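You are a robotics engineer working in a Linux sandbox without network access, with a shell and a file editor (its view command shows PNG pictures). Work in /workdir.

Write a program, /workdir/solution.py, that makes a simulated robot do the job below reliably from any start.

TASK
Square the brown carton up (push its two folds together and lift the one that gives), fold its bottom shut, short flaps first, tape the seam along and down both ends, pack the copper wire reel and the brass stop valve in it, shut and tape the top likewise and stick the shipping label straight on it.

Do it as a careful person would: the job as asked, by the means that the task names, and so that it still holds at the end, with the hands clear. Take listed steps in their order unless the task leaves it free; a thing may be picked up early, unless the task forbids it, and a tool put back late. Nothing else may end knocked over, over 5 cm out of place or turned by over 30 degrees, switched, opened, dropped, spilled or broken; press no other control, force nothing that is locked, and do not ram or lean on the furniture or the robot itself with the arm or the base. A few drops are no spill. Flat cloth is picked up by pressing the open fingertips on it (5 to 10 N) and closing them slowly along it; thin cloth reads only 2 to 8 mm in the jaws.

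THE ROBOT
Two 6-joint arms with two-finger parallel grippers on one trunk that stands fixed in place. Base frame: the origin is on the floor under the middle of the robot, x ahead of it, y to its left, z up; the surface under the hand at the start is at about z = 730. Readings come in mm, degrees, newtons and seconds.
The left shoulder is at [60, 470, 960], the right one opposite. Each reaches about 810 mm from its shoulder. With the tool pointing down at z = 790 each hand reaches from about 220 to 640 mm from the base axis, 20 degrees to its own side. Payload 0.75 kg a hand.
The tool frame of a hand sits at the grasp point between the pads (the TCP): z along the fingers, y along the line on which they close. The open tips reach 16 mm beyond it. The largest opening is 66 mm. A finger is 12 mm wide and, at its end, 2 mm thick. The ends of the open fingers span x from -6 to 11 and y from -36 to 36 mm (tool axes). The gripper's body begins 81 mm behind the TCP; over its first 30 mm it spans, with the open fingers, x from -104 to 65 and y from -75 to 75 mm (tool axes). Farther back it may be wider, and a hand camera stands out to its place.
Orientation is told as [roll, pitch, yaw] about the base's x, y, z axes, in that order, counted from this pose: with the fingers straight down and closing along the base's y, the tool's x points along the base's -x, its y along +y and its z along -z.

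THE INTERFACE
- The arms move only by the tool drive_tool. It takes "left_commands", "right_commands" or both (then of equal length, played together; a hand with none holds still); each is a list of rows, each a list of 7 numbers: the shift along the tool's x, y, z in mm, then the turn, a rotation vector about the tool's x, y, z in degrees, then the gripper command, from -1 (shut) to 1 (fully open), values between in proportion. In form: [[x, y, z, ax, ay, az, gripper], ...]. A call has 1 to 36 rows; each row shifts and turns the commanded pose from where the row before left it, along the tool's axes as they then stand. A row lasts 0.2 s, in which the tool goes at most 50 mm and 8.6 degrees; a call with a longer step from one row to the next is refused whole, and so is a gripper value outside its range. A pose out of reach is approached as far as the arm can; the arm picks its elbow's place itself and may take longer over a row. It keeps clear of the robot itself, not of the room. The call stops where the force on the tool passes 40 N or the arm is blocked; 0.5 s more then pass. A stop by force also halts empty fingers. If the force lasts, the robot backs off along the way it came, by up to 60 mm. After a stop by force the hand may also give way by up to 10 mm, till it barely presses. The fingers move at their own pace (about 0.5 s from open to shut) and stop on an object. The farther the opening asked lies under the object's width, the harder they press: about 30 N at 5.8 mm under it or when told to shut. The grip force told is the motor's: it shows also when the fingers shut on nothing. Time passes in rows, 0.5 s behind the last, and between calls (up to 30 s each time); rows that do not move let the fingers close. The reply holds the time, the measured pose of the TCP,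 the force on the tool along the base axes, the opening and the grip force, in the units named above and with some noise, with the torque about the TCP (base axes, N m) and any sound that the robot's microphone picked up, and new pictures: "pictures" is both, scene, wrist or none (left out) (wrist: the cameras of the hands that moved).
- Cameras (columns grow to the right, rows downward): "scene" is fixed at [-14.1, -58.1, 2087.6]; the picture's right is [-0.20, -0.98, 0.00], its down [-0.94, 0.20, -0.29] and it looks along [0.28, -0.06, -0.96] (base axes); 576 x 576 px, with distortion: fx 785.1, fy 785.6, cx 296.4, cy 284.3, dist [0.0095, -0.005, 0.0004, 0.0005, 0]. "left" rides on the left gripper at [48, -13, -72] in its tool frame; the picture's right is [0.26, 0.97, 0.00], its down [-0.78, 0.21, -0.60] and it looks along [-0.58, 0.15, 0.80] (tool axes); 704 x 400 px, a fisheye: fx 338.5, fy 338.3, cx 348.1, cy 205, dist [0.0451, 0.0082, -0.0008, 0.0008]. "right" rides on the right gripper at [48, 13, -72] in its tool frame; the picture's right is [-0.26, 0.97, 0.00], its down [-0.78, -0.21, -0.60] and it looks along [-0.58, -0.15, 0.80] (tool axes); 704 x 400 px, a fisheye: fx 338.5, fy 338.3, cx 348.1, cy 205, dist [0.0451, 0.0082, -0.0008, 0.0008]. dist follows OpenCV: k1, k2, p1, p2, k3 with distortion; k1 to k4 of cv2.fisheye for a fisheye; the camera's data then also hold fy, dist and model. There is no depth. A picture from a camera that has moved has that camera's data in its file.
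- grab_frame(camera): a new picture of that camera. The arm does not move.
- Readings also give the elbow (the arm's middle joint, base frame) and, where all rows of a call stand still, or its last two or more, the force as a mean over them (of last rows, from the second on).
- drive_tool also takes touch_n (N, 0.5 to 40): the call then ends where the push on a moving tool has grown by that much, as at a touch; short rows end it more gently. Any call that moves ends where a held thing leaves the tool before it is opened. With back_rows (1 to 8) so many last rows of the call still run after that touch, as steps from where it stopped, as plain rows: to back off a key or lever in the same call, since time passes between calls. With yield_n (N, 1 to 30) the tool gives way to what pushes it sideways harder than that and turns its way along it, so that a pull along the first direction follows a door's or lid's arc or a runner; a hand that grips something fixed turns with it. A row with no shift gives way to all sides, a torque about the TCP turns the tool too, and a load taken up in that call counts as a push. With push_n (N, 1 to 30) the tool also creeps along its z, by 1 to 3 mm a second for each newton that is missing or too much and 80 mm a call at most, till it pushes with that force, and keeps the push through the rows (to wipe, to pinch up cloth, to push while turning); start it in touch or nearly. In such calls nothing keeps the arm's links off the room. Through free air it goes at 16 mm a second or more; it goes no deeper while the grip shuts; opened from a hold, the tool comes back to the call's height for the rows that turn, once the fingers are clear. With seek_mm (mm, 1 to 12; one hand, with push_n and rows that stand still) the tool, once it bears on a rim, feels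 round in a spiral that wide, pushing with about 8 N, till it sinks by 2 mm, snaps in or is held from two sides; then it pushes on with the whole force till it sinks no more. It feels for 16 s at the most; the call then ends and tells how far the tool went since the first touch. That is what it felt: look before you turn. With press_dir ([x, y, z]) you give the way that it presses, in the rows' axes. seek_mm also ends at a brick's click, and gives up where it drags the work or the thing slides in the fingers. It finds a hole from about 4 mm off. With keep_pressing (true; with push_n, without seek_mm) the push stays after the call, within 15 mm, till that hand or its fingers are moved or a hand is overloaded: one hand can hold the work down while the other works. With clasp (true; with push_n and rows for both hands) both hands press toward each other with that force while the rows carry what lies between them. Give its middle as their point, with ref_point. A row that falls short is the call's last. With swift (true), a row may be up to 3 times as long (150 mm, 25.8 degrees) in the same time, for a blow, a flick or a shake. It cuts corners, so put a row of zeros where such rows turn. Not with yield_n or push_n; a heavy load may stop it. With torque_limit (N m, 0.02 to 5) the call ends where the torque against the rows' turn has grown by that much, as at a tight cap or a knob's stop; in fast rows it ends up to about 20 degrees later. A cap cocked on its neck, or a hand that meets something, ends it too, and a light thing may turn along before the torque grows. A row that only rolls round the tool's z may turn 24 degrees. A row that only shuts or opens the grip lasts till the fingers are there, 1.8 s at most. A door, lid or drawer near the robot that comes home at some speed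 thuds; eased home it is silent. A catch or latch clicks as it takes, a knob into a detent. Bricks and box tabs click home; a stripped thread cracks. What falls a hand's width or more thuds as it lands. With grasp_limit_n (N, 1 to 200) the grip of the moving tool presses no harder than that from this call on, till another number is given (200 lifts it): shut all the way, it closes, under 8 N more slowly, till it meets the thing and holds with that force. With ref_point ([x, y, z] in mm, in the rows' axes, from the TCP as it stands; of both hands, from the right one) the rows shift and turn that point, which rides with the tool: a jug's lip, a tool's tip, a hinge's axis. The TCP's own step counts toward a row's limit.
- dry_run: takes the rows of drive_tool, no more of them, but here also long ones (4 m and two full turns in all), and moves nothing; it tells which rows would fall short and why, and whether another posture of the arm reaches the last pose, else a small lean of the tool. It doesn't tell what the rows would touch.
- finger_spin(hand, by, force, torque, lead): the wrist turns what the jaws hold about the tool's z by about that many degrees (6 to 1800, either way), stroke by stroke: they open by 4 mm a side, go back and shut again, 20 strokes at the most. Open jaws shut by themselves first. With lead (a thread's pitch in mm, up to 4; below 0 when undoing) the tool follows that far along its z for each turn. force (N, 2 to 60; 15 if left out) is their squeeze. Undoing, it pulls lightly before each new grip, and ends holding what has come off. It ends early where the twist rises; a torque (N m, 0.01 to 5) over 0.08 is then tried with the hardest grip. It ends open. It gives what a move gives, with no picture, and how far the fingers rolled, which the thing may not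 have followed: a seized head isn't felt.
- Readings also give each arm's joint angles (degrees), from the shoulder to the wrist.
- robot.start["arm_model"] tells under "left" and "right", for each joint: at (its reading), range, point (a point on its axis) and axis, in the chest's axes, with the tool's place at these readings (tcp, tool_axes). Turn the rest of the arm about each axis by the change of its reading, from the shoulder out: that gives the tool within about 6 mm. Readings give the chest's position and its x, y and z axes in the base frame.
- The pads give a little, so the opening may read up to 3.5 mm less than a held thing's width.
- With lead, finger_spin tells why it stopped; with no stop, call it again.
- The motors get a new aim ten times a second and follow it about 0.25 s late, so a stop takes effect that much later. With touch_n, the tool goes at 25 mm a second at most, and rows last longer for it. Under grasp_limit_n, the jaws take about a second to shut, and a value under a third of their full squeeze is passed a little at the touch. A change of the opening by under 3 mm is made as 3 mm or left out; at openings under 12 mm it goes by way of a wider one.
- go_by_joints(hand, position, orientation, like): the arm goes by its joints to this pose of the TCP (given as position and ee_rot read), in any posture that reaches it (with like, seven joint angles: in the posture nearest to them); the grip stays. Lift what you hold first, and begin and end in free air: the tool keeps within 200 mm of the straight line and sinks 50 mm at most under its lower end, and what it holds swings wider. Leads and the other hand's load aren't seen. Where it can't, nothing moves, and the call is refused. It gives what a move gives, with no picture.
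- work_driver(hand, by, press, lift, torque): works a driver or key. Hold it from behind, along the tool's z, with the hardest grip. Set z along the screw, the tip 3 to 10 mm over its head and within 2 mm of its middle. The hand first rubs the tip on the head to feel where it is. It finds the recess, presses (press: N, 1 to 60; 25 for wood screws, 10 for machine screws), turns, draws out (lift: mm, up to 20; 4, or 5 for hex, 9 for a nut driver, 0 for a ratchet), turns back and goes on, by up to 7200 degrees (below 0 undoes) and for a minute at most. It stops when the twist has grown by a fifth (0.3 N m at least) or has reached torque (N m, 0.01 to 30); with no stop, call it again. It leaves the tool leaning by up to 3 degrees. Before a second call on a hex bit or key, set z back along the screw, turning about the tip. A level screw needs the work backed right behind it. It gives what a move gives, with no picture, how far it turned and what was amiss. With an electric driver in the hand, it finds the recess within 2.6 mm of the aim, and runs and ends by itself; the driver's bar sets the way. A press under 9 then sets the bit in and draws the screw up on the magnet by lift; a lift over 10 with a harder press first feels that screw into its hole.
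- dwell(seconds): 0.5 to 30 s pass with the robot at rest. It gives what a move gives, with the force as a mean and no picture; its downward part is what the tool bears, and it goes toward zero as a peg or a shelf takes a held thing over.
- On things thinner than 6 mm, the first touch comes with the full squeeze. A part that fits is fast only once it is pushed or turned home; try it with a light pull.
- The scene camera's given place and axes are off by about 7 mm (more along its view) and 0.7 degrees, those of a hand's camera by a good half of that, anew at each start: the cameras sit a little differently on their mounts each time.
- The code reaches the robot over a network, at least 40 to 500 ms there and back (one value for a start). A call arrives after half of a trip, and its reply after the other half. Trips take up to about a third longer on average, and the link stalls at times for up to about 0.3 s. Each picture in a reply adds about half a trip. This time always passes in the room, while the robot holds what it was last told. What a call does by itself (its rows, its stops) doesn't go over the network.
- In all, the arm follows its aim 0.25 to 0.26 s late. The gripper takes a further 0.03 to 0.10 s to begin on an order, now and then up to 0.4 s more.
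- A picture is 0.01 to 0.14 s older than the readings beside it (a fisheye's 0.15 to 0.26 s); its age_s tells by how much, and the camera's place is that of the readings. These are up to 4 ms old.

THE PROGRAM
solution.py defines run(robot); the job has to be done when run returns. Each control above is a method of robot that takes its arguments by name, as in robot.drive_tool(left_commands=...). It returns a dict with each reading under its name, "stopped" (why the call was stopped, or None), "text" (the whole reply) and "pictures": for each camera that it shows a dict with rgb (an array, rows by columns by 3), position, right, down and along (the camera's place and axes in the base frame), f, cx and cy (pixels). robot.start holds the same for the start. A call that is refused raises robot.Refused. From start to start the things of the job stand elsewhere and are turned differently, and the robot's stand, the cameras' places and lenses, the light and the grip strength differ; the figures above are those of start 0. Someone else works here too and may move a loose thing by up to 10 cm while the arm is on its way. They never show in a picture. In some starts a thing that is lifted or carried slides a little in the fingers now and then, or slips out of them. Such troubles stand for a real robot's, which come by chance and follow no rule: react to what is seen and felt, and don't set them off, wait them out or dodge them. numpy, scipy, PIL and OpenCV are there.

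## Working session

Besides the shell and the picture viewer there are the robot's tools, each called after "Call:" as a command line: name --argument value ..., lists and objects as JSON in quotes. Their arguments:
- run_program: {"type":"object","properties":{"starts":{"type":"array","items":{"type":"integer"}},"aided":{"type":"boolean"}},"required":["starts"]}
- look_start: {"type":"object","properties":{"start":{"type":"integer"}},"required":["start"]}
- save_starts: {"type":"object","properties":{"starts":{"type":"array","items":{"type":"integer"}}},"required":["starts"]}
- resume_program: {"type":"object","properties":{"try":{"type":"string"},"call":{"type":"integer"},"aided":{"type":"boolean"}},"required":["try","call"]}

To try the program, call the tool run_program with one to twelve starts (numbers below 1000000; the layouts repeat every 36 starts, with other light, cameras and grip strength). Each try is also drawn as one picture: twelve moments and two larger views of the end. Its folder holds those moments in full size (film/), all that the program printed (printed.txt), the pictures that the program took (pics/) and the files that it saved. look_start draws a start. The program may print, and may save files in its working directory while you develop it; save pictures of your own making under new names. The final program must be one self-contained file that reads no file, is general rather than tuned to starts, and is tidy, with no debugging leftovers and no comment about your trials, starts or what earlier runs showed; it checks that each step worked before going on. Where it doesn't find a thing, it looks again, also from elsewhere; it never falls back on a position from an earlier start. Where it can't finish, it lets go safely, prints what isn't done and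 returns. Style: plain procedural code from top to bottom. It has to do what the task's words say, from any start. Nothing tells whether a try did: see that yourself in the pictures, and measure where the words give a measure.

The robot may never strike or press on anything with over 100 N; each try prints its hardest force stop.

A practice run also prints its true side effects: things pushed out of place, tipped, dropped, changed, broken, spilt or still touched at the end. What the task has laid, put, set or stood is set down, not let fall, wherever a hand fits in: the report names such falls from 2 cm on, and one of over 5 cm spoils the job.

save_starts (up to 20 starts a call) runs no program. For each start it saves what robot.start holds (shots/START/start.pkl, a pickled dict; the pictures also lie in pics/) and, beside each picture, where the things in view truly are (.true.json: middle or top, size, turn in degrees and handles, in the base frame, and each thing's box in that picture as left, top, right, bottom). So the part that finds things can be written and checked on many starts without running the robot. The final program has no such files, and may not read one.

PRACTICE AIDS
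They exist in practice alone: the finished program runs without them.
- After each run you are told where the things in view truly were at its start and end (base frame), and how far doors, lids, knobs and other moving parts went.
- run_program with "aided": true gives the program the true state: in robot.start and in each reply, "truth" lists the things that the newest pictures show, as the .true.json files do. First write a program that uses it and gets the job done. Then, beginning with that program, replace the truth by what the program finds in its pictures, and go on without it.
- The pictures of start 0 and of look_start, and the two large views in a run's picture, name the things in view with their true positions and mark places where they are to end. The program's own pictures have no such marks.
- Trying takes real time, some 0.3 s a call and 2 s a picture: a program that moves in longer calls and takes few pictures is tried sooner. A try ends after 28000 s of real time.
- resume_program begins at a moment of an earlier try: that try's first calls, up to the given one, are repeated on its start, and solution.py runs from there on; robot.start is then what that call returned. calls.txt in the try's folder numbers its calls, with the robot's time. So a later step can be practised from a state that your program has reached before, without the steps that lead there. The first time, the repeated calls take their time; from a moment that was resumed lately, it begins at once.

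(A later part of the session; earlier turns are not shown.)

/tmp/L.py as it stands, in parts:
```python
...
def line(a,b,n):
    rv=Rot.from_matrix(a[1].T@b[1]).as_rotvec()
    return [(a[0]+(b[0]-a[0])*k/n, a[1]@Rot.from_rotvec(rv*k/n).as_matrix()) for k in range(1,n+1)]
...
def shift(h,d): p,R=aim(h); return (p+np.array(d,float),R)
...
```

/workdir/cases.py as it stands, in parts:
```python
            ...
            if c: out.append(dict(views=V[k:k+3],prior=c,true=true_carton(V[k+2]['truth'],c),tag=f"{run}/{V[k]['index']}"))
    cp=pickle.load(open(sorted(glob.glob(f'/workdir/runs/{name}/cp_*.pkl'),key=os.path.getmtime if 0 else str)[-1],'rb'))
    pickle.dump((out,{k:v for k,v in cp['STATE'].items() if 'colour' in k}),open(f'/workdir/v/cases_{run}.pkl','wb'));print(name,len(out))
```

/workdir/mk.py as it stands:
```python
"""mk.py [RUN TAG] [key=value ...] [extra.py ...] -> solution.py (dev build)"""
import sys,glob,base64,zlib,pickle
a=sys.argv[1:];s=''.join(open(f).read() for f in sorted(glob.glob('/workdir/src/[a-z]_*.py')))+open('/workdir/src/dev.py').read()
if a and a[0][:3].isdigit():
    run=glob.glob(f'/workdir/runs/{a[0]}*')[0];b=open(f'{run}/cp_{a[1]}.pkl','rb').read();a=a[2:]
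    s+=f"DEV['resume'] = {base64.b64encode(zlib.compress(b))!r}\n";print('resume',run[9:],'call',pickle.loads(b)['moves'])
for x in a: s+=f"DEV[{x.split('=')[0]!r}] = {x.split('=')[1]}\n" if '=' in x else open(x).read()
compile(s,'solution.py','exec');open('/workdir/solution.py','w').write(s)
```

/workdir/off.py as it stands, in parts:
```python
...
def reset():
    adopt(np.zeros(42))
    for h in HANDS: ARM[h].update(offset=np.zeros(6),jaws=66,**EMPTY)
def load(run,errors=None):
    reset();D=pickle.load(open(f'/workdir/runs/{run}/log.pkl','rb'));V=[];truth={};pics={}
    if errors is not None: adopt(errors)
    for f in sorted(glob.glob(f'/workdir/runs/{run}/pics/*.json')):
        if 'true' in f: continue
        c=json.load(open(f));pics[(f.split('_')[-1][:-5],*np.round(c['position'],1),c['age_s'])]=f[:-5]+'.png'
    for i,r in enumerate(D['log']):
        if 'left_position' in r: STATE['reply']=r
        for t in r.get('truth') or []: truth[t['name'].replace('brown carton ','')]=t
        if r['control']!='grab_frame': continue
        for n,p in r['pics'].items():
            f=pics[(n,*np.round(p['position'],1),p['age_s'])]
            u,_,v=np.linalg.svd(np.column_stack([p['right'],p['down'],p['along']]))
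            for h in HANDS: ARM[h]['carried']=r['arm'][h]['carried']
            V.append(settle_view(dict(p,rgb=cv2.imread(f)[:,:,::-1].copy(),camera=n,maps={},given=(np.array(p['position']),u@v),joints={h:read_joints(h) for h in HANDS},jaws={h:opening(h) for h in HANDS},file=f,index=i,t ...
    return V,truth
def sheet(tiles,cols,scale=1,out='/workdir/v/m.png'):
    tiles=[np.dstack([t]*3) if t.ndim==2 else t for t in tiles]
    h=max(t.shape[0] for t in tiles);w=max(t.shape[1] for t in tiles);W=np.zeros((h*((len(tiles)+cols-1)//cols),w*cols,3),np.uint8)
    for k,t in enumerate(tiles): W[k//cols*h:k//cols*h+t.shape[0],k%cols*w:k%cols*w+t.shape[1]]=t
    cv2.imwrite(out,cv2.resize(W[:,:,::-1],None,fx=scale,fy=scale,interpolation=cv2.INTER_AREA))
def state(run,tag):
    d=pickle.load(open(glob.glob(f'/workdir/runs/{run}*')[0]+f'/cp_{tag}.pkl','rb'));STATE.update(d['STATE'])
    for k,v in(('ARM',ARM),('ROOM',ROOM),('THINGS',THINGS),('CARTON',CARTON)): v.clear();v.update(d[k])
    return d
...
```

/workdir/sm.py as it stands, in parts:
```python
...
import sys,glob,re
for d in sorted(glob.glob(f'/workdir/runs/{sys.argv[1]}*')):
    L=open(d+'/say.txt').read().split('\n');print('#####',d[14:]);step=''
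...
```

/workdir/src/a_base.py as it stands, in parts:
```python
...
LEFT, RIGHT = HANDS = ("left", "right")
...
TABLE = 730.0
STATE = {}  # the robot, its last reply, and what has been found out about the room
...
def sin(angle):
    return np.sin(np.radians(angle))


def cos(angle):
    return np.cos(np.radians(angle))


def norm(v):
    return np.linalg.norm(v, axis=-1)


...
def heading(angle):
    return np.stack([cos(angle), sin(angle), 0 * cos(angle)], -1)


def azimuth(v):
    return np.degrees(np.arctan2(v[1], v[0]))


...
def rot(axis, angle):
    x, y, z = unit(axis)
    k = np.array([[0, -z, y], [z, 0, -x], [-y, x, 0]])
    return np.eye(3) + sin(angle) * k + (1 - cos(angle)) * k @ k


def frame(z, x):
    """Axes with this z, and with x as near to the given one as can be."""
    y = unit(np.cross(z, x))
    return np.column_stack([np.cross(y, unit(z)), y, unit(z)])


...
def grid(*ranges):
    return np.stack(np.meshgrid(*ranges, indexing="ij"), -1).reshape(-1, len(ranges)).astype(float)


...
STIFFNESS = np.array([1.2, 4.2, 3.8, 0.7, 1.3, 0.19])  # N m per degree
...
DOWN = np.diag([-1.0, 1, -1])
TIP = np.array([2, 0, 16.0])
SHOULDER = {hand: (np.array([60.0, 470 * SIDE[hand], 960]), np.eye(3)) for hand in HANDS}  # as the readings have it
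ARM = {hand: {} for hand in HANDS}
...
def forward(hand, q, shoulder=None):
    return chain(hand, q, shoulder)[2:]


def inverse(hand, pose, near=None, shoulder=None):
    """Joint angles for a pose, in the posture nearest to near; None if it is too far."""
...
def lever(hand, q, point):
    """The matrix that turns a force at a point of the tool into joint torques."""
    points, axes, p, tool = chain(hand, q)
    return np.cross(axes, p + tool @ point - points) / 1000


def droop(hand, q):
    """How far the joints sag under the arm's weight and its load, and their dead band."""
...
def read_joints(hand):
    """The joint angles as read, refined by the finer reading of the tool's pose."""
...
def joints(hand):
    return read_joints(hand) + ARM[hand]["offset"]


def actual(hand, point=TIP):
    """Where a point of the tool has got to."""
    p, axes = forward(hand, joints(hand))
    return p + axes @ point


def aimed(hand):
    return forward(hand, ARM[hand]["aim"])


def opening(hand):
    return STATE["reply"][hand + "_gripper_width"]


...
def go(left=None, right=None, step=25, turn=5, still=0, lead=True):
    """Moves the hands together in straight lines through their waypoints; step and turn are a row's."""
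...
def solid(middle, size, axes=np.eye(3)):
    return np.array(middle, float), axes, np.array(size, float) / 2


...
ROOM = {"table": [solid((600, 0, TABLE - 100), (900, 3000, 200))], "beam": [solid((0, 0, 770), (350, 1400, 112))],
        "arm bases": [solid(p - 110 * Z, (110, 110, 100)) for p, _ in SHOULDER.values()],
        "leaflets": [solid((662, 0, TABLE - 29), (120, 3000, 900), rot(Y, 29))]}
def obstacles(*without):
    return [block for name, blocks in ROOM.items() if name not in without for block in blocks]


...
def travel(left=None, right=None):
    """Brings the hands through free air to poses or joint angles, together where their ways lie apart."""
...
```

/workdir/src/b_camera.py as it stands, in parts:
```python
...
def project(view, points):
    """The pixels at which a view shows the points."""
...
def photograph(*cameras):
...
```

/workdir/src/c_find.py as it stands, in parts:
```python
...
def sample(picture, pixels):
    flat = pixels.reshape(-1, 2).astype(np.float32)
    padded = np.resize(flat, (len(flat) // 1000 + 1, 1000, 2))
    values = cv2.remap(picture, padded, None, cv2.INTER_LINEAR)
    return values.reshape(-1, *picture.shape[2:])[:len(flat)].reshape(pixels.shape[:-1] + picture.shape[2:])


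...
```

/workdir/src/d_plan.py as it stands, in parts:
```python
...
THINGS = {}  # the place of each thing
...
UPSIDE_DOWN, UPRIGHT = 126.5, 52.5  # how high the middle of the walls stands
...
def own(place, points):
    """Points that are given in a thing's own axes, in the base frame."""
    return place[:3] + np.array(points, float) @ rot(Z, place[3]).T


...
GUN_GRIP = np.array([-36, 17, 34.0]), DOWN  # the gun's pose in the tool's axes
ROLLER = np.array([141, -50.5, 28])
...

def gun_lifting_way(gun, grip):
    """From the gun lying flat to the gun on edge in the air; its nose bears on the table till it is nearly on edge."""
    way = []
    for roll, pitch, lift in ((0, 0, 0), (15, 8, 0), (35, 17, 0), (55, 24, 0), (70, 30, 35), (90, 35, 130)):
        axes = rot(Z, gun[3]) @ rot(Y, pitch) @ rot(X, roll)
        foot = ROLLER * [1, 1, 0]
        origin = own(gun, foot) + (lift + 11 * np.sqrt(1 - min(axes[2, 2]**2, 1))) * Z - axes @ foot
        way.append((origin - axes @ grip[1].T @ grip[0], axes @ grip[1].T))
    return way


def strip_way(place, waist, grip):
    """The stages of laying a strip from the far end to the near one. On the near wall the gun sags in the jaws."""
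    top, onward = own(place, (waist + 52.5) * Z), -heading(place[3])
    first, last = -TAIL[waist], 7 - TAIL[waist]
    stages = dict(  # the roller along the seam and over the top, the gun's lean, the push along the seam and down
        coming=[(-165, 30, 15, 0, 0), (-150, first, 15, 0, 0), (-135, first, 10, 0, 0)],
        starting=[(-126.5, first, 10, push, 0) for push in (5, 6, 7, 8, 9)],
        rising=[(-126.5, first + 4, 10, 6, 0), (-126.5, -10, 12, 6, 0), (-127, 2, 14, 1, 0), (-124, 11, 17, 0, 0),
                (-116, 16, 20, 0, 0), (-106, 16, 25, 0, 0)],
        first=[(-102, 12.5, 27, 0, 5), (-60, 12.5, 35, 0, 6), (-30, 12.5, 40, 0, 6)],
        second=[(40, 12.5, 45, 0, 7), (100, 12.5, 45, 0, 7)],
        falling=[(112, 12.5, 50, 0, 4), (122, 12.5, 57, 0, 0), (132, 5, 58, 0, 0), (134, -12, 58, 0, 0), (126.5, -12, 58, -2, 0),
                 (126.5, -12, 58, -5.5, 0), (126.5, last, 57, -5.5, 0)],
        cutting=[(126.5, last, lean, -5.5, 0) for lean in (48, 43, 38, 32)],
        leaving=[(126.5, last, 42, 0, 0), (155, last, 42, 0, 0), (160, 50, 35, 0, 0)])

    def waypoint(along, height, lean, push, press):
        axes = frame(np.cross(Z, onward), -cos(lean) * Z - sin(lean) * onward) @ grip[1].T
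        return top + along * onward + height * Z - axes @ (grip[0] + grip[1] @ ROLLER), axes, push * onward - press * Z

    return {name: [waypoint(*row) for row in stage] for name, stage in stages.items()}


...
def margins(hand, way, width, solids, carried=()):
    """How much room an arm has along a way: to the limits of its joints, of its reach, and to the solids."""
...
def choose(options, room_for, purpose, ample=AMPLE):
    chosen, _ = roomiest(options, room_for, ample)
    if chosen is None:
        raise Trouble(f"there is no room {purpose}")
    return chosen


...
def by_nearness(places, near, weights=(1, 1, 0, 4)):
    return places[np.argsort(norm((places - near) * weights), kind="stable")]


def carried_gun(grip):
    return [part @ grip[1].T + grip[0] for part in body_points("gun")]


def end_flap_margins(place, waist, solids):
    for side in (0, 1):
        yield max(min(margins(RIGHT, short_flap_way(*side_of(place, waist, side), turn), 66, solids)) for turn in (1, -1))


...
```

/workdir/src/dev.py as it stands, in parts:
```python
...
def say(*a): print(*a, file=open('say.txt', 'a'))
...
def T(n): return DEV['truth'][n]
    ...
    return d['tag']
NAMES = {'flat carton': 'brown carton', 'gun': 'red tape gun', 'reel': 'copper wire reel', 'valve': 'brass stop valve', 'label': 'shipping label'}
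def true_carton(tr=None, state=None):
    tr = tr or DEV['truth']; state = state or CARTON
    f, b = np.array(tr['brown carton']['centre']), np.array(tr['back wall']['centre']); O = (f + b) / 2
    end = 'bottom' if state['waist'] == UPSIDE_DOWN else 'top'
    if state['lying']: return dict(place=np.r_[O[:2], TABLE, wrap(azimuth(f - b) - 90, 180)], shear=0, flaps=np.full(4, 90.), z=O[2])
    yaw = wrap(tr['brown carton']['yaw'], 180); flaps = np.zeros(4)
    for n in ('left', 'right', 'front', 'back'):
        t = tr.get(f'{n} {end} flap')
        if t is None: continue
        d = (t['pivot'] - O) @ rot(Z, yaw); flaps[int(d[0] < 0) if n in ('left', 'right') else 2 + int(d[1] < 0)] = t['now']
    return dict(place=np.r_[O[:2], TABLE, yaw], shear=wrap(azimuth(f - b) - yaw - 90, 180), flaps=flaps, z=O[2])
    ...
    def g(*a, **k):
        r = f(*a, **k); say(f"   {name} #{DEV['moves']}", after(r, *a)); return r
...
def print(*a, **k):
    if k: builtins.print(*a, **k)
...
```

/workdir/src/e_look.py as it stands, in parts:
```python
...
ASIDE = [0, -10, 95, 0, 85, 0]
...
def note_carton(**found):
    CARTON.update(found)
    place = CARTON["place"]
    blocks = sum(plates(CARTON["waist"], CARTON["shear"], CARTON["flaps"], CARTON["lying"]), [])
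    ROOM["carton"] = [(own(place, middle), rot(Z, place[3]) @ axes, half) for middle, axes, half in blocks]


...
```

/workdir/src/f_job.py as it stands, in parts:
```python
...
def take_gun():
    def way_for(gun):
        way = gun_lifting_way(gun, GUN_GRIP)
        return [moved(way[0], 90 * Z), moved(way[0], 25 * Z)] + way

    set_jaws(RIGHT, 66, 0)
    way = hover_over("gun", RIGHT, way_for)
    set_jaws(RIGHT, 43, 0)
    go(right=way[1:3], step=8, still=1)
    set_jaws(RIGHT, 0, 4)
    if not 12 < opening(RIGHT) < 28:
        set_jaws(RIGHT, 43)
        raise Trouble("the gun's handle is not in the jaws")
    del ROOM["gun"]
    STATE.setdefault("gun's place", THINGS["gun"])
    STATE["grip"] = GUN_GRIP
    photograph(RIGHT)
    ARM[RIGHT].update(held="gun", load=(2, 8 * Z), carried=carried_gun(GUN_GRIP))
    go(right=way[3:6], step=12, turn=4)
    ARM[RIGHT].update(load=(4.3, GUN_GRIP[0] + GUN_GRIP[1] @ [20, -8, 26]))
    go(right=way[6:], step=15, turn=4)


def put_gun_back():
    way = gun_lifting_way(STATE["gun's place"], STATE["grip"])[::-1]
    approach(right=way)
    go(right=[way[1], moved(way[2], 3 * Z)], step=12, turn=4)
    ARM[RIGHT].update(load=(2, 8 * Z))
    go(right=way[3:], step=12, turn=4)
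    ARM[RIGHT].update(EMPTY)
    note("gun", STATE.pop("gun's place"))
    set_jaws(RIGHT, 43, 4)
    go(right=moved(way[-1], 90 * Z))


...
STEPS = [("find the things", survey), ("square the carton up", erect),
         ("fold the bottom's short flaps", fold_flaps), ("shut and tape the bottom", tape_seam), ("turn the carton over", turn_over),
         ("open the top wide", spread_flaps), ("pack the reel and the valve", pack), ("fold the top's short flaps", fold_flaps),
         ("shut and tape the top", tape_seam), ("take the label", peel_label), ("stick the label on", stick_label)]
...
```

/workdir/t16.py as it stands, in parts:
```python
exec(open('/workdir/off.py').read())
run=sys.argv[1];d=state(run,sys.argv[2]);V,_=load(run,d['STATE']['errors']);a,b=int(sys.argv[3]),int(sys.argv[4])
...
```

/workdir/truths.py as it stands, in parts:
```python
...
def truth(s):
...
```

View /workdir/v/m.png

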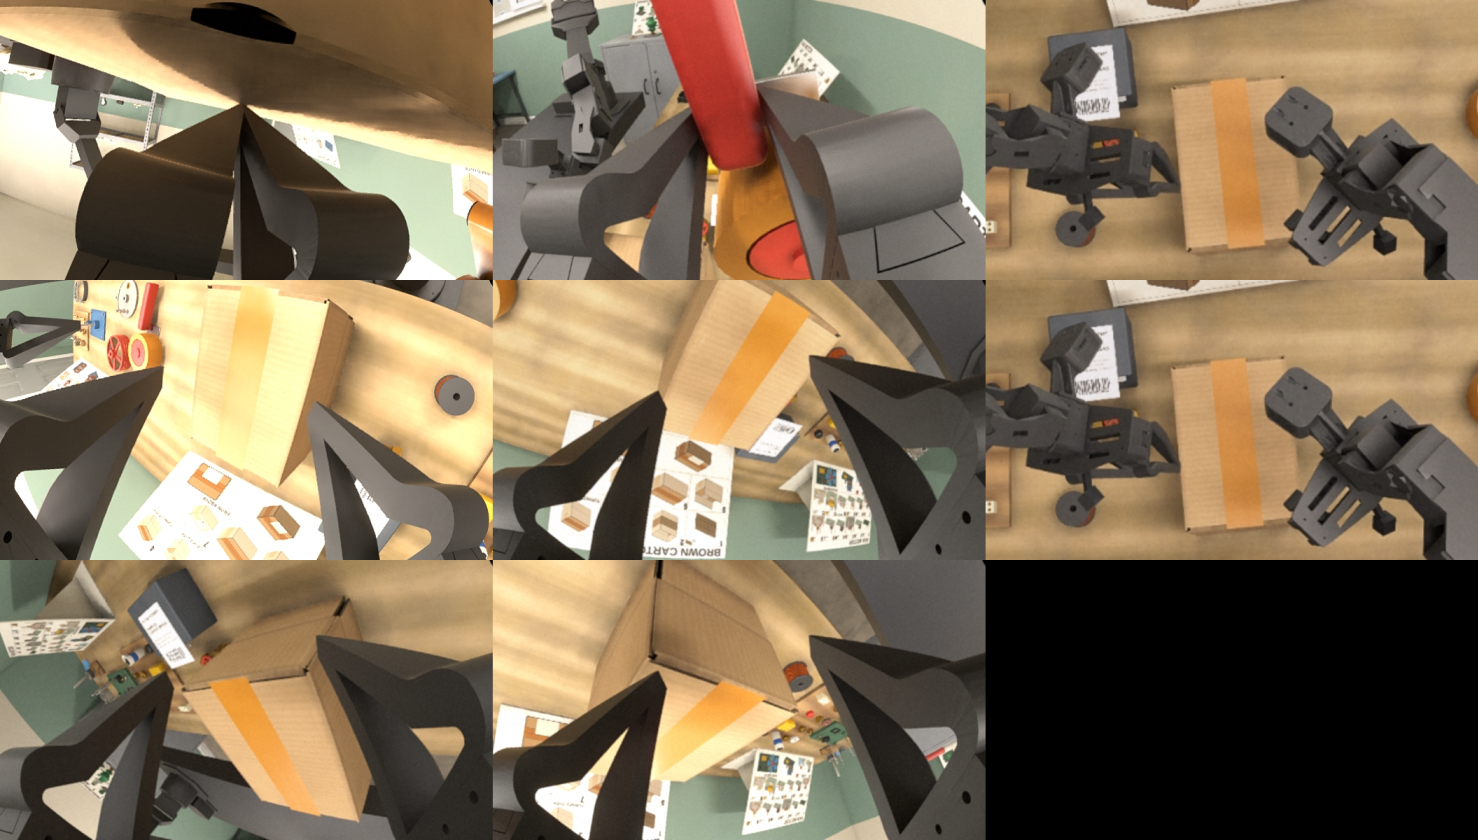

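```bash
cd /workdir; cat > t17.py <<'E'
"""t17.py RUN A B: roller (by kinematics) and true gun in the true carton's axes"""
exec(open('/workdir/off.py').read())
run=glob.glob(f'/workdir/runs/{sys.argv[1]}*')[0];D=pickle.load(open(run+'/log.pkl','rb'));reset()
cps=sorted(pickle.load(open(f,'rb'))['moves'] for f in glob.glob(run+'/cp_*.pkl'));first=cps[0] if cps and cps[0]>2 else 0
tr={}
for i,r in enumerate(D['log']):
    n=i+first
    for t in r.get('truth') or []: tr[t['name'].replace('brown carton ','')]=dict(t,n=n)
    if not int(sys.argv[2])<=n<=int(sys.argv[3]) or r['control'] in('grab_frame','start'): continue
    STATE['reply']=r
    for h in HANDS: ARM[h].update(r['arm'][h])
    c=r['carton'];pl=c['place'];R=rot(Z,pl[3]);top=own(pl,(c['waist']+52.5)*Z)
    p,ax=forward(RIGHT,joints(RIGHT));pt=ARM[RIGHT]['point'];pa,aa=aimed(RIGHT)
    G=ax@GUN_GRIP[1];lean=np.degrees(np.arctan2((R.T@G[:,0])[0],-G[2,0]));g=tr['red tape gun']
    O=(np.array(tr['brown carton']['centre'])+tr['back wall']['centre'])/2
    print(f"#{n} aim{((pa+aa@pt-top)@R).round()} is{((p+ax@pt-top)@R)} F{(ARM[RIGHT]['push']@R).round()[[0,2]]} lean{lean:.0f} w{opening(RIGHT)} box{((O-pl[:3])@R)[:2].round()}",'gun',((np.array(g['centre'])-p)@ax).round() if g['n']==n else '-',r.get('heard') or '')
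E
python3 t17.py 074_start3 119 151
```

```text
#119 aim[ -18. -441. -161.] is[ -18.7 -440.8 -160. ] F[0. 0.] lean90 w42.8 box[-3. -2.] gun [-28.  12.   6.] 
#120 aim[ -18. -441. -161.] is[ -18.8 -441.3 -160.1] F[0. 0.] lean90 w21.8 box[-3. -2.] gun [-28.  15.   6.] 
#122 aim[   7. -476.  -62.] is[   5.7 -476.2  -62.5] F[0. 0.] lean65 w21.8 box[-3. -2.] gun [-29.  13.   7.] 
#123 aim[  23. -501.   92.] is[  23.3 -501.4   93.7] F[0. 0.] lean55 w21.8 box[-3. -2.] gun [-31.  13.   5.] 
#124 aim[165.   0.  30.] is[160.5   3.6  35. ] F[0. 0.] lean15 w21.8 box[-3. -2.] gun [-35.  14.   4.] 
#128 aim[165.   0.  30.] is[161.5   3.5  34.5] F[0. 0.] lean15 w21.8 box[-3. -2.] gun [-35.  14.   5.] 
#129 aim[135.  -0. -54.] is[135.7   1.3 -47.1] F[0. 0.] lean10 w21.8 box[-3. -2.] gun [-35.  13.   6.] 
#130 aim[127.   0. -54.] is[118.1   4.9 -54.1] F[-5.  0.] lean9 w22.4 box[-3. -2.] gun [-35.  16.   5.] 
#131 aim[127.   0. -54.] is[113.4   6.  -53.5] F[-6.  0.] lean7 w22.7 box[-3. -2.] gun [-35.  17.   4.] 
#132 aim[127.  -0. -54.] is[108.9   8.2 -53.3] F[-7.  0.] lean7 w23.0 box[-3. -2.] gun [-34.  18.   5.] 
#133 aim[127.  -0. -54.] is[103.8  10.  -53.7] F[-8.  0.] lean6 w23.5 box[-3. -2.] gun [-34.  19.   5.] 
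#134 aim[127.  -0. -54.] is[ 99.8  11.3 -53.3] F[-9.  0.] lean5 w23.8 box[-3. -2.] gun [-34.  19.   4.] 
#135 aim[106.   0.  16.] is[104.9   0.8  17.3] F[0. 0.] lean24 w21.8 box[-3. -2.] gun [-37.  14.   4.] 
#136 aim[106.   0.  16.] is[105.2   0.3  18.1] F[0. 0.] lean24 w21.8 box[-3. -2.] gun [-37.  14.   5.] 
#137 aim[30. -0. 12.] is[32.2 -3.8 12.4] F[ 0. -6.] lean40 w21.8 box[-3. -2.] gun [-36.  15.   5.] rip, rip, rip, rip, rip
#138 aim[30. -0. 12.] is[30.  -2.2 12.5] F[ 0. -6.] lean40 w21.8 box[-3.  0.] gun [-36.  15.   6.] 
#139 aim[-100.    0.   13.] is[-99.5  -2.2   9.9] F[ 0. -7.] lean45 w22.1 box[-3.  1.] gun [-35.  16.   6.] rip, rip, rip, rip
#140 aim[-100.    0.   13.] is[-100.    -2.3    9.4] F[ 0. -7.] lean45 w22.1 box[-3.  1.] gun [-35.  17.   6.] 
#141 aim[-126.   -0.  -26.] is[-113.4   -3.   -17.3] F[6. 0.] lean59 w23.0 box[-3.  1.] gun [-37.  12.   5.] 
#142 aim[-127.    0.  -47.] is[-111.6   -5.1  -39.8] F[6. 0.] lean58 w23.2 box[-3.  1.] gun [-37.  11.   6.] 
#143 aim[-127.   -0.  -47.] is[-109.1   -5.   -39.8] F[6. 0.] lean51 w23.2 box[-3.  2.] gun [-38.  10.   6.] 
#144 aim[-127.   -0.  -47.] is[-109.6   -4.1  -40.4] F[6. 0.] lean46 w23.2 box[-3.  2.] gun [-39.  10.   6.] snap
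#145 aim[-160.   -0.   50.] is[-162.4    1.5   48.8] F[0. 0.] lean35 w23.2 box[-3.  2.] gun [-39.  10.   6.] 
#146 aim[-160.   -0.   50.] is[-161.5    1.9   50.2] F[0. 0.] lean35 w23.2 box[-3.  3.] gun [-39.  10.   6.] 
#147 aim[ 147. -534.  -38.] is[ 146.6 -538.   -34.7] F[0. 0.] lean54 w23.2 box[-3.  3.] gun [-37.   8.   4.] 
#148 aim[ 154. -530. -152.] is[ 157.7 -528.9 -145.7] F[0. 0.] lean66 w22.1 box[-3.  3.] gun [-35.  13.  10.] 
#149 aim[ 152. -507. -151.] is[ 153.8 -506.7 -148.2] F[0. 0.] lean90 w21.8 box[-3.  3.] gun [-34.  15.   7.] 
#150 aim[ -18. -441. -161.] is[ -17.6 -442.7 -159.5] F[0. 0.] lean90 w42.8 box[-3.  3.] gun [-34.  15.   7.] 
#151 aim[ -18. -441.  -71.] is[ -17.7 -442.7  -69.6] F[0. 0.] lean90 w42.8 box[-3.  3.] gun [-34.  16.  96.] 
```

```bash
cd /workdir; python3 - <<'E'
s=open('t17.py').read()
s=s.replace('''    print(f"#{n}''','''    q=joints(RIGHT);a=ARM[RIGHT];qc=inverse(RIGHT,a['command'],read_joints(RIGHT),SHOULDER[RIGHT])+a['offset']+droop(RIGHT,q)[0];J=lever(RIGHT,q,pt)
    band=droop(RIGHT,q)[1];W=1/(band*STIFFNESS+0.03);F=np.linalg.lstsq(J*W[:,None],STIFFNESS*(qc-q)*W,rcond=None)[0]
    print(f"#{n}''').replace("lean{lean:.0f}","felt{(F@R).round(1)} g{r['right_gripper_force']:.0f} lean{lean:.0f}").replace("ARM[h].update(r['arm'][h])","ARM[h].update(r['arm'][h])")
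open('t17.py','w').write(s)
E
python3 t17.py 074_start3 129 144; ls runs | grep -E "^06[1-9]|^070"; python3 t17.py 070_start1 255 275 | cut -c1-170; for r in 074_start0 074_start3 074_start4 074_start5 070_start1; do python3 -c "
import pickle,numpy as np
L=pickle.load(open('runs/$r/log.pkl','rb'))['log']
print('$r',[max(l.get(h+'_gripper_force',0) for l in L) for h in ('left','right')],[np.median([l[h+'_gripper_force'] for l in L if l.get(h+'_gripper_force',0)>5]) for h in ('left','right')])"; done
```

```text
#129 aim[135.  -0. -54.] is[135.7   1.3 -47.1] F[0. 0.] felt[-0.3  0.3 -2.2] g22 lean10 w21.8 box[-3. -2.] gun [-35.  13.   6.] 
#130 aim[127.   0. -54.] is[118.1   4.9 -54.1] F[-5.  0.] felt[-3.8  0.2 -1.9] g21 lean9 w22.4 box[-3. -2.] gun [-35.  16.   5.] 
#131 aim[127.   0. -54.] is[113.4   6.  -53.5] F[-6.  0.] felt[-3.7  0.7 -2.3] g21 lean7 w22.7 box[-3. -2.] gun [-35.  17.   4.] 
#132 aim[127.  -0. -54.] is[108.9   8.2 -53.3] F[-7.  0.] felt[-4.1  0.4 -2. ] g21 lean7 w23.0 box[-3. -2.] gun [-34.  18.   5.] 
#133 aim[127.  -0. -54.] is[103.8  10.  -53.7] F[-8.  0.] felt[-4.3  0.2 -1.8] g21 lean6 w23.5 box[-3. -2.] gun [-34.  19.   5.] 
#134 aim[127.  -0. -54.] is[ 99.8  11.3 -53.3] F[-9.  0.] felt[-4.5  0.4 -2.1] g21 lean5 w23.8 box[-3. -2.] gun [-34.  19.   4.] 
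#135 aim[106.   0.  16.] is[104.9   0.8  17.3] F[0. 0.] felt[ 1.8  2.  -3.4] g21 lean24 w21.8 box[-3. -2.] gun [-37.  14.   4.] 
#136 aim[106.   0.  16.] is[105.2   0.3  18.1] F[0. 0.] felt[ 1.3  1.6 -2.5] g21 lean24 w21.8 box[-3. -2.] gun [-37.  14.   5.] 
#137 aim[30. -0. 12.] is[32.2 -3.8 12.4] F[ 0. -6.] felt[ 1.2  2.8 -7.2] g21 lean40 w21.8 box[-3. -2.] gun [-36.  15.   5.] rip, rip, rip, rip, rip
#138 aim[30. -0. 12.] is[30.  -2.2 12.5] F[ 0. -6.] felt[-0.1  0.7 -5.3] g21 lean40 w21.8 box[-3.  0.] gun [-36.  15.   6.] 
#139 aim[-100.    0.   13.] is[-99.5  -2.2   9.9] F[ 0. -7.] felt[  2.7   5.3 -10. ] g21 lean45 w22.1 box[-3.  1.] gun [-35.  16.   6.] rip, rip, rip, rip
#140 aim[-100.    0.   13.] is[-100.    -2.3    9.4] F[ 0. -7.] felt[ 0.8  2.1 -7.5] g21 lean45 w22.1 box[-3.  1.] gun [-35.  17.   6.] 
#141 aim[-126.   -0.  -26.] is[-113.4   -3.   -17.3] F[6. 0.] felt[-0.5 -4.7  2.8] g21 lean59 w23.0 box[-3.  1.] gun [-37.  12.   5.] 
#142 aim[-127.    0.  -47.] is[-111.6   -5.1  -39.8] F[6. 0.] felt[-0.4 -3.   3.9] g21 lean58 w23.2 box[-3.  1.] gun [-37.  11.   6.] 
#143 aim[-127.   -0.  -47.] is[-109.1   -5.   -39.8] F[6. 0.] felt[ 1.4 -0.6  0. ] g21 lean51 w23.2 box[-3.  2.] gun [-38.  10.   6.] 
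#144 aim[-127.   -0.  -47.] is[-109.6   -4.1  -40.4] F[6. 0.] felt[ 4.6  3.3 -4.4] g21 lean46 w23.2 box[-3.  2.] gun [-39.  10.   6.] snap
061_start1
062_start1
063_start1
064_start1
065_start1
066_start1
067_start1
068_start1
069_start1
070_start1
#255 aim[165.  -0.  30.] is[163.2   4.8  34.3] F[0. 0.] felt[ 0.2 -0.6  0.6] g33 lean15 w21.7 box[0. 0.] gun [-37.  18.   7.] 
#256 aim[165.  -0.  30.] is[163.7   4.1  34.3] F[0. 0.] felt[ 0.2 -0.4  0.5] g33 lean15 w21.7 box[0. 0.] gun [-37.  18.   6.] 
#257 aim[135.  -0. -44.] is[133.9   2.3 -39.5] F[0. 0.] felt[ 0.2  0.2 -1. ] g33 lean10 w21.7 box[0. 0.] gun [-36.  18.   6.] 
#258 aim[126.  -0. -44.] is[120.1   2.5 -43.5] F[-5.  0.] felt[-4.1  0.5 -1.3] g32 lean9 w21.8 box[0. 0.] gun [-36.  19.   6.] rip
#259 aim[106.  -0.  16.] is[105.4   1.   15.5] F[0. 0.] felt[ 1.6  1.7 -2.4] g33 lean24 w21.7 box[-0.  0.] gun [-37.  18.   7.] rip, rip
#260 aim[106.  -0.  16.] is[105.2   1.   15.6] F[0. 0.] felt[ 1.7  1.7 -2.6] g34 lean24 w21.7 box[-0.  0.] gun [-38.  18.   7.] 
#261 aim[30. -0. 13.] is[32.4 -2.7 11. ] F[ 0. -6.] felt[ 0.8  2.1 -6.4] g33 lean40 w21.7 box[-0.  0.] gun [-36.  18.   6.] rip, rip, rip, rip, rip
#262 aim[30. -0. 13.] is[31.6 -2.7 11.2] F[ 0. -6.] felt[ 1.1  2.4 -6.8] g33 lean40 w21.7 box[ 1. -1.] gun [-37.  19.   6.] 
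#263 aim[-100.   -0.   13.] is[-99.4  -1.1  10.2] F[ 0. -7.] felt[-0.8 -0.9 -6.2] g33 lean45 w21.7 box[ 1. -1.] gun [-37.  20.   5.] rip, rip, rip, rip
#264 aim[-100.   -0.   13.] is[-100.2   -2.    10.1] F[ 0. -7.] felt[-2.8 -3.6 -2.3] g33 lean45 w21.7 box[ 1. -1.] gun [-36.  19.   5.] 
#265 aim[-127.   -0.  -18.] is[-122.4    1.5  -15.7] F[6. 0.] felt[ 4.3 -0.6  1.8] g33 lean60 w21.8 box[ 1. -1.] gun [-37.  18.   5.] rip
#266 aim[-127.   -0.  -37.] is[-120.3    1.4  -34.8] F[6. 0.] felt[ 1.7 -3.4  4.1] g33 lean60 w22.0 box[ 1. -1.] gun [-38.  17.   6.] rip
#267 aim[-127.    0.  -37.] is[-114.9   -0.2  -31.7] F[6. 0.] felt[ 4.1  1.1 -0.3] g33 lean51 w22.6 box[ 1. -1.] gun [-38.  15.   5.] 
#268 aim[-126.    0.  -37.] is[-114.4    0.   -31.3] F[6. 0.] felt[ 2.8 -1.7  0.2] g33 lean46 w22.6 box[ 1. -1.] gun [-39.  15.   5.] snap
#269 aim[-160.   -0.   50.] is[-158.8    2.3   51.1] F[0. 0.] felt[ 4.3  8.4 -9.8] g33 lean35 w22.6 box[ 1. -1.] gun [-38.  16.   6.] 
#270 aim[-160.   -0.   50.] is[-158.4    3.    52.3] F[0. 0.] felt[ 3.   5.3 -7.1] g33 lean35 w22.6 box[ 1. -1.] gun [-39.  16.   5.] 
#271 aim[ 241. -297.   36.] is[ 242.7 -296.1   39.4] F[0. 0.] felt[ 0.5 -0.3 -1.1] g33 lean55 w22.6 box[ 1. -1.] gun [-42.  14.   6.] 
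#272 aim[ 247. -292.  -78.] is[ 250.4 -287.4  -72.7] F[0. 0.] felt[ 0.9  0.1 -2.3] g33 lean67 w21.8 box[ 1. -1.] gun [-40.  17.  11.] 
#273 aim[ 239. -269.  -77.] is[ 240.5 -267.1  -73.8] F[0. 0.] felt[ 0.5 -0.1  1.9] g33 lean90 w21.7 box[ 1. -1.] gun [-39.  18.   7.] 
#274 aim[  58. -248.  -87.] is[  60.2 -246.2  -84.8] F[0. 0.] felt[ 0.5 -0.2 -5.6] g0 lean90 w42.7 box[ 1. -1.] gun [-37.  19.   7.] 
#275 aim[  58. -248.    3.] is[  61.4 -246.5    3.8] F[0. 0.] felt[0.4 0.  1. ] g0 lean90 w42.7 box[ 1. -1.] gun [-36.  20.  96.] 
074_start0 [30.2, 23.9] [np.float64(23.5), np.float64(23.45)]
074_start3 [17.2, 21.5] [np.float64(16.1), np.float64(20.9)]
074_start4 [33.1, 26.4] [np.float64(25.55), np.float64(25.4)]
074_start5 [24.8, 31.4] [np.float64(23.9), np.float64(23.9)]
070_start1 [33.2, 33.5] [np.float64(23.4), np.float64(32.8)]
```

```bash
cd /workdir
cat > t18.py <<'E'
exec(open('/workdir/off.py').read());from truths import truth
state('074_start3',3)
G=np.array([[*t['centre'][:2],t['yaw']] for s in range(36) for n,t in truth(s).items() if 'gun' in n]) if isinstance(truth(0),dict) else None
print(len(G),G.min(0),G.max(0));print(G[np.argsort(G[:,1])].astype(int).tolist())
def mkgrip(a,h,piv):
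    T=rot(Y,-piv)@DOWN;tcp=np.array([a,-17,h])-T@TIP;return -T.T@tcp,T.T
def wp(place,waist,grip,along,height,lean):
    top,onward=own(place,(waist+52.5)*Z),-heading(place[3])
    axes=frame(np.cross(Z,onward),-cos(lean)*Z-sin(lean)*onward)@grip[1].T
    return top+along*onward+height*Z-axes@(grip[0]+grip[1]@ROLLER),axes
S=ROOM['beam']+ROOM['arm bases']+ROOM['leaflets']
for piv in (0,20,35,50):
    g=mkgrip(-36,3,piv)
    for x,y,yaw in ((415,-110,0),(440,-110,0),(415,-110,-10),(415,-70,0),(415,-150,0)):
        o=f'piv{piv} {x},{y},{yaw}:'
        for waist in (UPSIDE_DOWN,UPRIGHT):
            pl=np.array([x,y,TABLE,yaw])
            for L in (58,70,80,90):
                way=[wp(pl,waist,g,*r) for r in ((-165,30,15),(-126,-50,10),(-106,16,25),(0,12,40),(100,12,45),(122,12,58),(132,5,L),(126,-40,L),(126,-40,58),(126,-40,35))]
                o+=f' {min(margins(RIGHT,way,20,S,carried_gun(g))):4.0f}'
            o+=' |'
        print(o)
E
export OMP_NUM_THREADS=1 OPENBLAS_NUM_THREADS=1; cat truths.py | head -20; python3 t18.py
```

```text
import json,pickle,sys
def truth(s):
    out={}
    for c in ['scene','left','right']:
        d=json.load(open(f'/workdir/shots/{s}/pics/000_{c}.true.json'))
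        for t in d['things']:
            out.setdefault(t['name'],t)
    if 'brown carton' not in out:
        import numpy as np
        w=out.get('brown carton back wall') or out['brown carton left wall'];ax=-np.array(w['axis']);u=np.array([ax[1],-ax[0],0])
        c=np.array(w['pivot'])-(260 if 'back' in w['name'] else 40)*u
        out['brown carton']=dict(name='brown carton',centre=[c[0],c[1],732.],size=[220,101,4],yaw=float(np.degrees(np.arctan2(u[1],u[0]))),tilt=0)
    return out
if __name__=='__main__':
    names={}
    for s in range(36):
        T=truth(s)
        st=pickle.load(open(f'/workdir/shots/{s}/start.pkl','rb'))
        print('--',s, st['left_position'],st['right_position'],st['chest position'], st['pictures']['scene']['position'])
        for n in T:
5 [ 410. -512.   -3.] [ 509. -321.   12.]
[[509, -512, -2], [410, -508, 4], [448, -501, 12], [463, -476, 7], [437, -321, -3]]
piv0 415,-110,0:   47   47   27    0 |   12  -20  -44  -52 |
piv0 440,-110,0:   24   24   24    0 |   12  -16  -41  -52 |
piv0 415,-110,-10:   12  -18 -945 -945 |    6  -20 -898 -898 |
piv0 415,-70,0:   34   34   27    0 |   12  -20  -44  -52 |
piv0 415,-150,0:   52   52   27    0 |   12  -20  -44  -52 |
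piv20 415,-110,0:  -84  -84  -84  -84 | -910 -910 -910 -910 |
piv20 440,-110,0: -801 -801 -223 -218 | -931 -931 -931 -931 |
piv20 415,-110,-10:   14   14   14    0 | -152 -152 -152 -152 |
piv20 415,-70,0: -116 -116 -116 -116 | -849 -849 -849 -849 |
piv20 415,-150,0:  -53  -53  -53  -53 | -166 -166 -166 -166 |
piv35 415,-110,0:   12   12   12    1 |   37   -1  -37  -52 |
piv35 440,-110,0:   -4   -4   -4   -4 |   -1   -1  -37  -52 |
piv35 415,-110,-10:   -9   -9   -9   -9 |   28   -1  -37  -52 |
piv35 415,-70,0:    1    1    1    1 |   32   -1  -37  -52 |
piv35 415,-150,0:   26   26   26    0 |   33   -1  -37  -52 |
piv50 415,-110,0:   -9   -9   -9   -9 |  -95  -95  -95  -95 |
piv50 440,-110,0:  -28  -28  -28  -28 |  -22  -22  -33  -52 |
piv50 415,-110,-10: -843 -843 -843 -843 |  -18  -18  -33  -52 |
piv50 415,-70,0:  -26  -26  -26  -26 | -143 -143 -143 -143 |
piv50 415,-150,0: -121 -121 -121 -121 |  -13  -13  -33  -52 |
```

```bash
cd /workdir; cat > t19.py <<'E'
exec(open('/workdir/off.py').read())
run='074_start3';d=state(run,3);V,_=load(run,d['STATE']['errors']);g=THINGS['gun']
T=[]
for v in V:
    if v['index']>121: break
    pts=own(g,grid(np.arange(-160,170,10),np.arange(-70,70,10),[40]));fr=sample(v['free'],project(v,pts)).mean();e=(v['pose'][0]-g[:3])@rot(Z,g[3])
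    if v['camera']=='right' and fr>0.6: print(v['index'],round(fr,2),e);T.append((norm(e),v))
T=[v for _,v in sorted(T,key=lambda t:t[0])][:4];tiles=[]
for v in T:
    P=np.stack(np.meshgrid(np.arange(-170,190,0.5),np.arange(90,-100,-0.5),[45.]),-1)[:,:,0]
    im=sample(v['rgb'],project(v,own(g,P))).copy()
    for x in range(-150,190,50): cv2.line(im,(2*(x+170),370),(2*(x+170),380),(0,255,255),1);cv2.putText(im,str(x),(2*(x+170),368),0,0.4,(0,255,255))
    for y in range(-50,90,50): cv2.line(im,(0,2*(90-y)),(10,2*(90-y)),(0,255,255),1);cv2.putText(im,str(y),(12,2*(90-y)),0,0.4,(0,255,255))
    tiles.append(im)
sheet(tiles,2)
E
python3 t19.py
```

```text
17 0.64 [-103.9   74.   375.4]
117 0.64 [-83.2  -3.  198.2]
```

View /workdir/v/m.png

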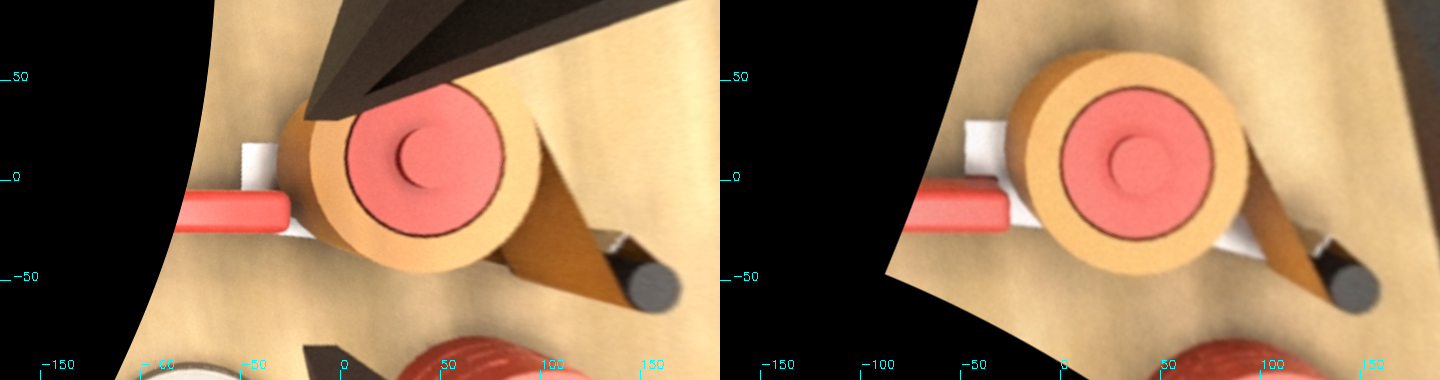

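```bash
cd /workdir; python3 - <<'E'
def sub(f,a,b):
    s=open(f).read(); assert s.count(a)==1,(f,a,s.count(a)); open(f,'w').write(s.replace(a,b))
A,B,C,D,E,F=[f'/workdir/src/{x}.py' for x in ('a_base','b_camera','c_find','d_plan','e_look','f_job')]
s=open(D).read();a=s.index('def gun_lifting_way');b=s.index('def strip_way')
open(D,'w').write(s[:a]+'''def gun_lifting_way(gun, grip, shift):
    """From the gun lying flat to the gun on edge in the air. Its nose bears on the table till it is nearly on edge;
    first it slides there by a shift of its place."""
    way = []
    for roll, pitch, lift, share in ((0, 0, 0, 0), (5, 5, 0, 0.1), (15, 8, 0, 1), (35, 17, 0, 1), (55, 24, 0, 1), (70, 30, 35, 1),
                                     (90, 35, 130, 1)):
        axes, foot = rot(Z, gun[3] + share * shift[3]) @ rot(Y, pitch) @ rot(X, roll), ROLLER * [1, 1, 0]
        origin = own(gun, foot) + share * shift[:3] + (lift + 11 * np.sqrt(1 - min(axes[2, 2]**2, 1))) * Z - axes @ foot
        way.append((origin - axes @ grip[1].T @ grip[0], axes @ grip[1].T))
    return way


'''+s[b:])
sub(D,'''def end_flap_margins(''','''def best_lifting_way(gun, grip):
    solids = obstacles("table", "gun", "unknown")

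    def room_for(way):
        yield from margins(RIGHT, way, 20, solids, carried_gun(grip))
        yield from (margin + 15 for margin in margins(RIGHT, way[2:], 20, ROOM["unknown"], carried_gun(grip)))

    shifts = by_nearness(grid([0, -30, 30], np.arange(0, 250, 30), [0], np.arange(0, -41, -10)), np.zeros(4))
    return choose([gun_lifting_way(gun, grip, shift) for shift in shifts], room_for, "to lift the gun")


def end_flap_margins(''')
E
cat > t20.py <<'E'
exec(open('/workdir/off.py').read())
state('074_start3',3)
for n in ('reel','valve','label'): del ROOM[n]
note_carton(flaps=np.full(4,90.))
for x,y,yaw in grid([400,460,510],[-620,-540,-450,-330],[-12,12]):
    g=np.array([x,y,TABLE,yaw]);ROOM["unknown"] = [solid(own(g, [0, -400, 30]), (900, 600, 60), rot(Z, g[3]))]
    t=time.time()
    try: w=best_lifting_way(g,GUN_GRIP);w0=gun_lifting_way(g,GUN_GRIP,np.zeros(4));print(g[[0,1,3]],round(STATE['margin']),(w[-1][0]-w0[-1][0]).round(),round(azimuth(w[-1][1][:,2])-azimuth(w0[-1][1][:,2])),round(time.time()-t,1))
    except Trouble as e: print(g,e)
E
export OMP_NUM_THREADS=1 OPENBLAS_NUM_THREADS=1; python3 t20.py
```

```text
[ 400. -620.  -12.] 25 [ 1. 53.  0.] -10 0.2
[ 400. -620.   12.] 25 [-13. 103.   0.] -20 0.3
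[ 400. -540.  -12.] 25 [ 0. 30.  0.] 0 0.2
[ 400. -540.   12.] 25 [-9. 81.  0.] -10 0.2
[ 400. -450.  -12.] 25 [ 0. 30.  0.] 0 0.2
[ 400. -450.   12.] 25 [-9. 51.  0.] -10 0.2
[ 400. -330.  -12.] 25 [ 0. 30.  0.] 0 0.2
[ 400. -330.   12.] 25 [ 0. 30.  0.] 0 0.2
[ 460. -620.  -12.] 1 [ 0. 30.  0.] 0 0.7
[ 460. -620.  730.   12.] there is no room to lift the gun
[ 460. -540.  -12.] 1 [0. 0. 0.] 0 0.8
[ 460. -540.  730.   12.] there is no room to lift the gun
[ 460. -450.  -12.] 1 [0. 0. 0.] 0 0.8
[ 460. -450.  730.   12.] there is no room to lift the gun
[ 460. -330.  -12.] 1 [0. 0. 0.] 0 0.8
[ 460. -330.  730.   12.] there is no room to lift the gun
[ 510. -620.  730.  -12.] there is no room to lift the gun
[ 510. -620.  730.   12.] there is no room to lift the gun
[ 510. -540.  730.  -12.] there is no room to lift the gun
[ 510. -540.  730.   12.] there is no room to lift the gun
[ 510. -450.  730.  -12.] there is no room to lift the gun
[ 510. -450.  730.   12.] there is no room to lift the gun
[ 510. -330.  730.  -12.] there is no room to lift the gun
[ 510. -330.  730.   12.] there is no room to lift the gun
```

```bash
cd /workdir; python3 - <<'E'
def sub(f,a,b):
    s=open(f).read(); assert s.count(a)==1,(f,a,s.count(a)); open(f,'w').write(s.replace(a,b))
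A,B,C,D,E,F=[f'/workdir/src/{x}.py' for x in ('a_base','b_camera','c_find','d_plan','e_look','f_job')]
sub(D,'''    solids = obstacles("table", "gun", "unknown")

    def room_for(way):
        yield from margins(RIGHT, way, 20, solids, carried_gun(grip))
        yield from (margin + 15 for margin in margins(RIGHT, way[2:], 20, ROOM["unknown"], carried_gun(grip)))

    shifts = by_nearness(grid([0, -30, 30], ''','''    def room_for(way):
        yield from margins(RIGHT, way, 20, obstacles("table", "gun", "unknown"))
        yield from (margin + 15 for margin in margins(RIGHT, way[2:], 20, obstacles("table", "gun"), carried_gun(grip)))

    shifts = by_nearness(grid(np.arange(-100, 30, 25), ''')
sub(F,'''        way = gun_lifting_way(gun, GUN_GRIP)
''','''        way = best_lifting_way(gun, GUN_GRIP)
''')
sub(F,'''    way = gun_lifting_way(STATE["gun's place"], STATE["grip"])[::-1]''','''    way = best_lifting_way(STATE["gun's place"], STATE["grip"])[::-1]''')
sub(F,"go(right=way[3:6], step=12, turn=4)","go(right=way[3:7], step=12, turn=4)")
sub(F,"go(right=way[6:], step=15, turn=4)","go(right=way[7:], step=15, turn=4)")
E
export OMP_NUM_THREADS=1 OPENBLAS_NUM_THREADS=1; python3 t20.py | tail -16
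cat > x8.py <<'E'
def mkgrip(a,h,piv):
    T_=rot(Y,-piv)@DOWN;tcp=np.array([a,-17,h])-T_@TIP;return -T_.T@tcp,T_.T
def tape_seam():
    global GUN_GRIP
    travel(left=ASIDE)
    for a,h,piv in ((-38,18,0),(-45,6,0),(-52,2,0),(-38,6,30)):
        GUN_GRIP=g=mkgrip(a,h,piv)
        def rel():
            photograph(RIGHT);t=T('red tape gun');p,R=forward(RIGHT,joints(RIGHT));return ((np.array(t['centre'])-p)@R-g[0])@g[1]
        take_gun();say((a,h,piv),'lifted',rel(),opening(RIGHT))
        gun=STATE["gun's place"];way=best_lifting_way(gun,g);pt=g[0]+g[1]@ROLLER;ARM[RIGHT]['point']=pt
        p,R=way[-1];G=R@g[1];R=rot(np.cross(Z,G[:,0]),-25)@R;r=p+way[-1][1]@pt;r[2]=TABLE+12.5
        go(right=[(r+60*Z-R@pt,R),(r+8*Z-R@pt,R)],step=10,still=1)
        for F_ in (0,4,6,8,10,12):
            go(right=(r-R@pt,R,-F_*Z),step=4,still=2)
            q=joints(RIGHT);A_=ARM[RIGHT];qc=inverse(RIGHT,A_['command'],read_joints(RIGHT),SHOULDER[RIGHT])+A_['offset']+droop(RIGHT,q)[0]
            say('    ',F_,f"z {actual(RIGHT,pt)[2]-r[2]:.1f} w {opening(RIGHT)} tau6 {STIFFNESS[5]*(qc-q)[5]:.2f}")
        go(right=(r+60*Z-R@pt,R),step=10,still=1);say('     after',rel(),opening(RIGHT))
        put_gun_back()
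    raise KeyboardInterrupt
STEPS[3]=('x',tape_seam)
E
python3 mk.py 074_start3 3 most=0 x8.py
```

```text
[ 460. -620.  -12.] 25 [-24.  53.   0.] -10 0.3
[ 460. -620.   12.] 25 [-38. 103.   0.] -20 0.4
[ 460. -540.  -12.] 25 [-25.  30.   0.] 0 0.3
[ 460. -540.   12.] 25 [-34.  81.   0.] -10 0.3
[ 460. -450.  -12.] 25 [-25.  30.   0.] 0 0.3
[ 460. -450.   12.] 25 [-34.  51.   0.] -10 0.3
[ 460. -330.  -12.] 25 [-25.  30.   0.] 0 0.3
[ 460. -330.   12.] 25 [-34.  51.   0.] -10 0.4
[ 510. -620.  -12.] 25 [-74.  83.   0.] -10 0.7
[ 510. -620.   12.] 25 [-88. 103.   0.] -20 0.5
[ 510. -540.  -12.] 25 [-75.  60.   0.] 0 0.7
[ 510. -540.   12.] 25 [-84.  81.   0.] -10 0.6
[ 510. -450.  -12.] 25 [-75.  60.   0.] 0 0.7
[ 510. -450.   12.] 25 [-84.  51.   0.] -10 0.6
[ 510. -330.  -12.] 25 [-75.  60.   0.] 0 0.6
[ 510. -330.   12.] 25 [-84.  51.   0.] -10 0.6
resume runs/074_start3 call 107
```

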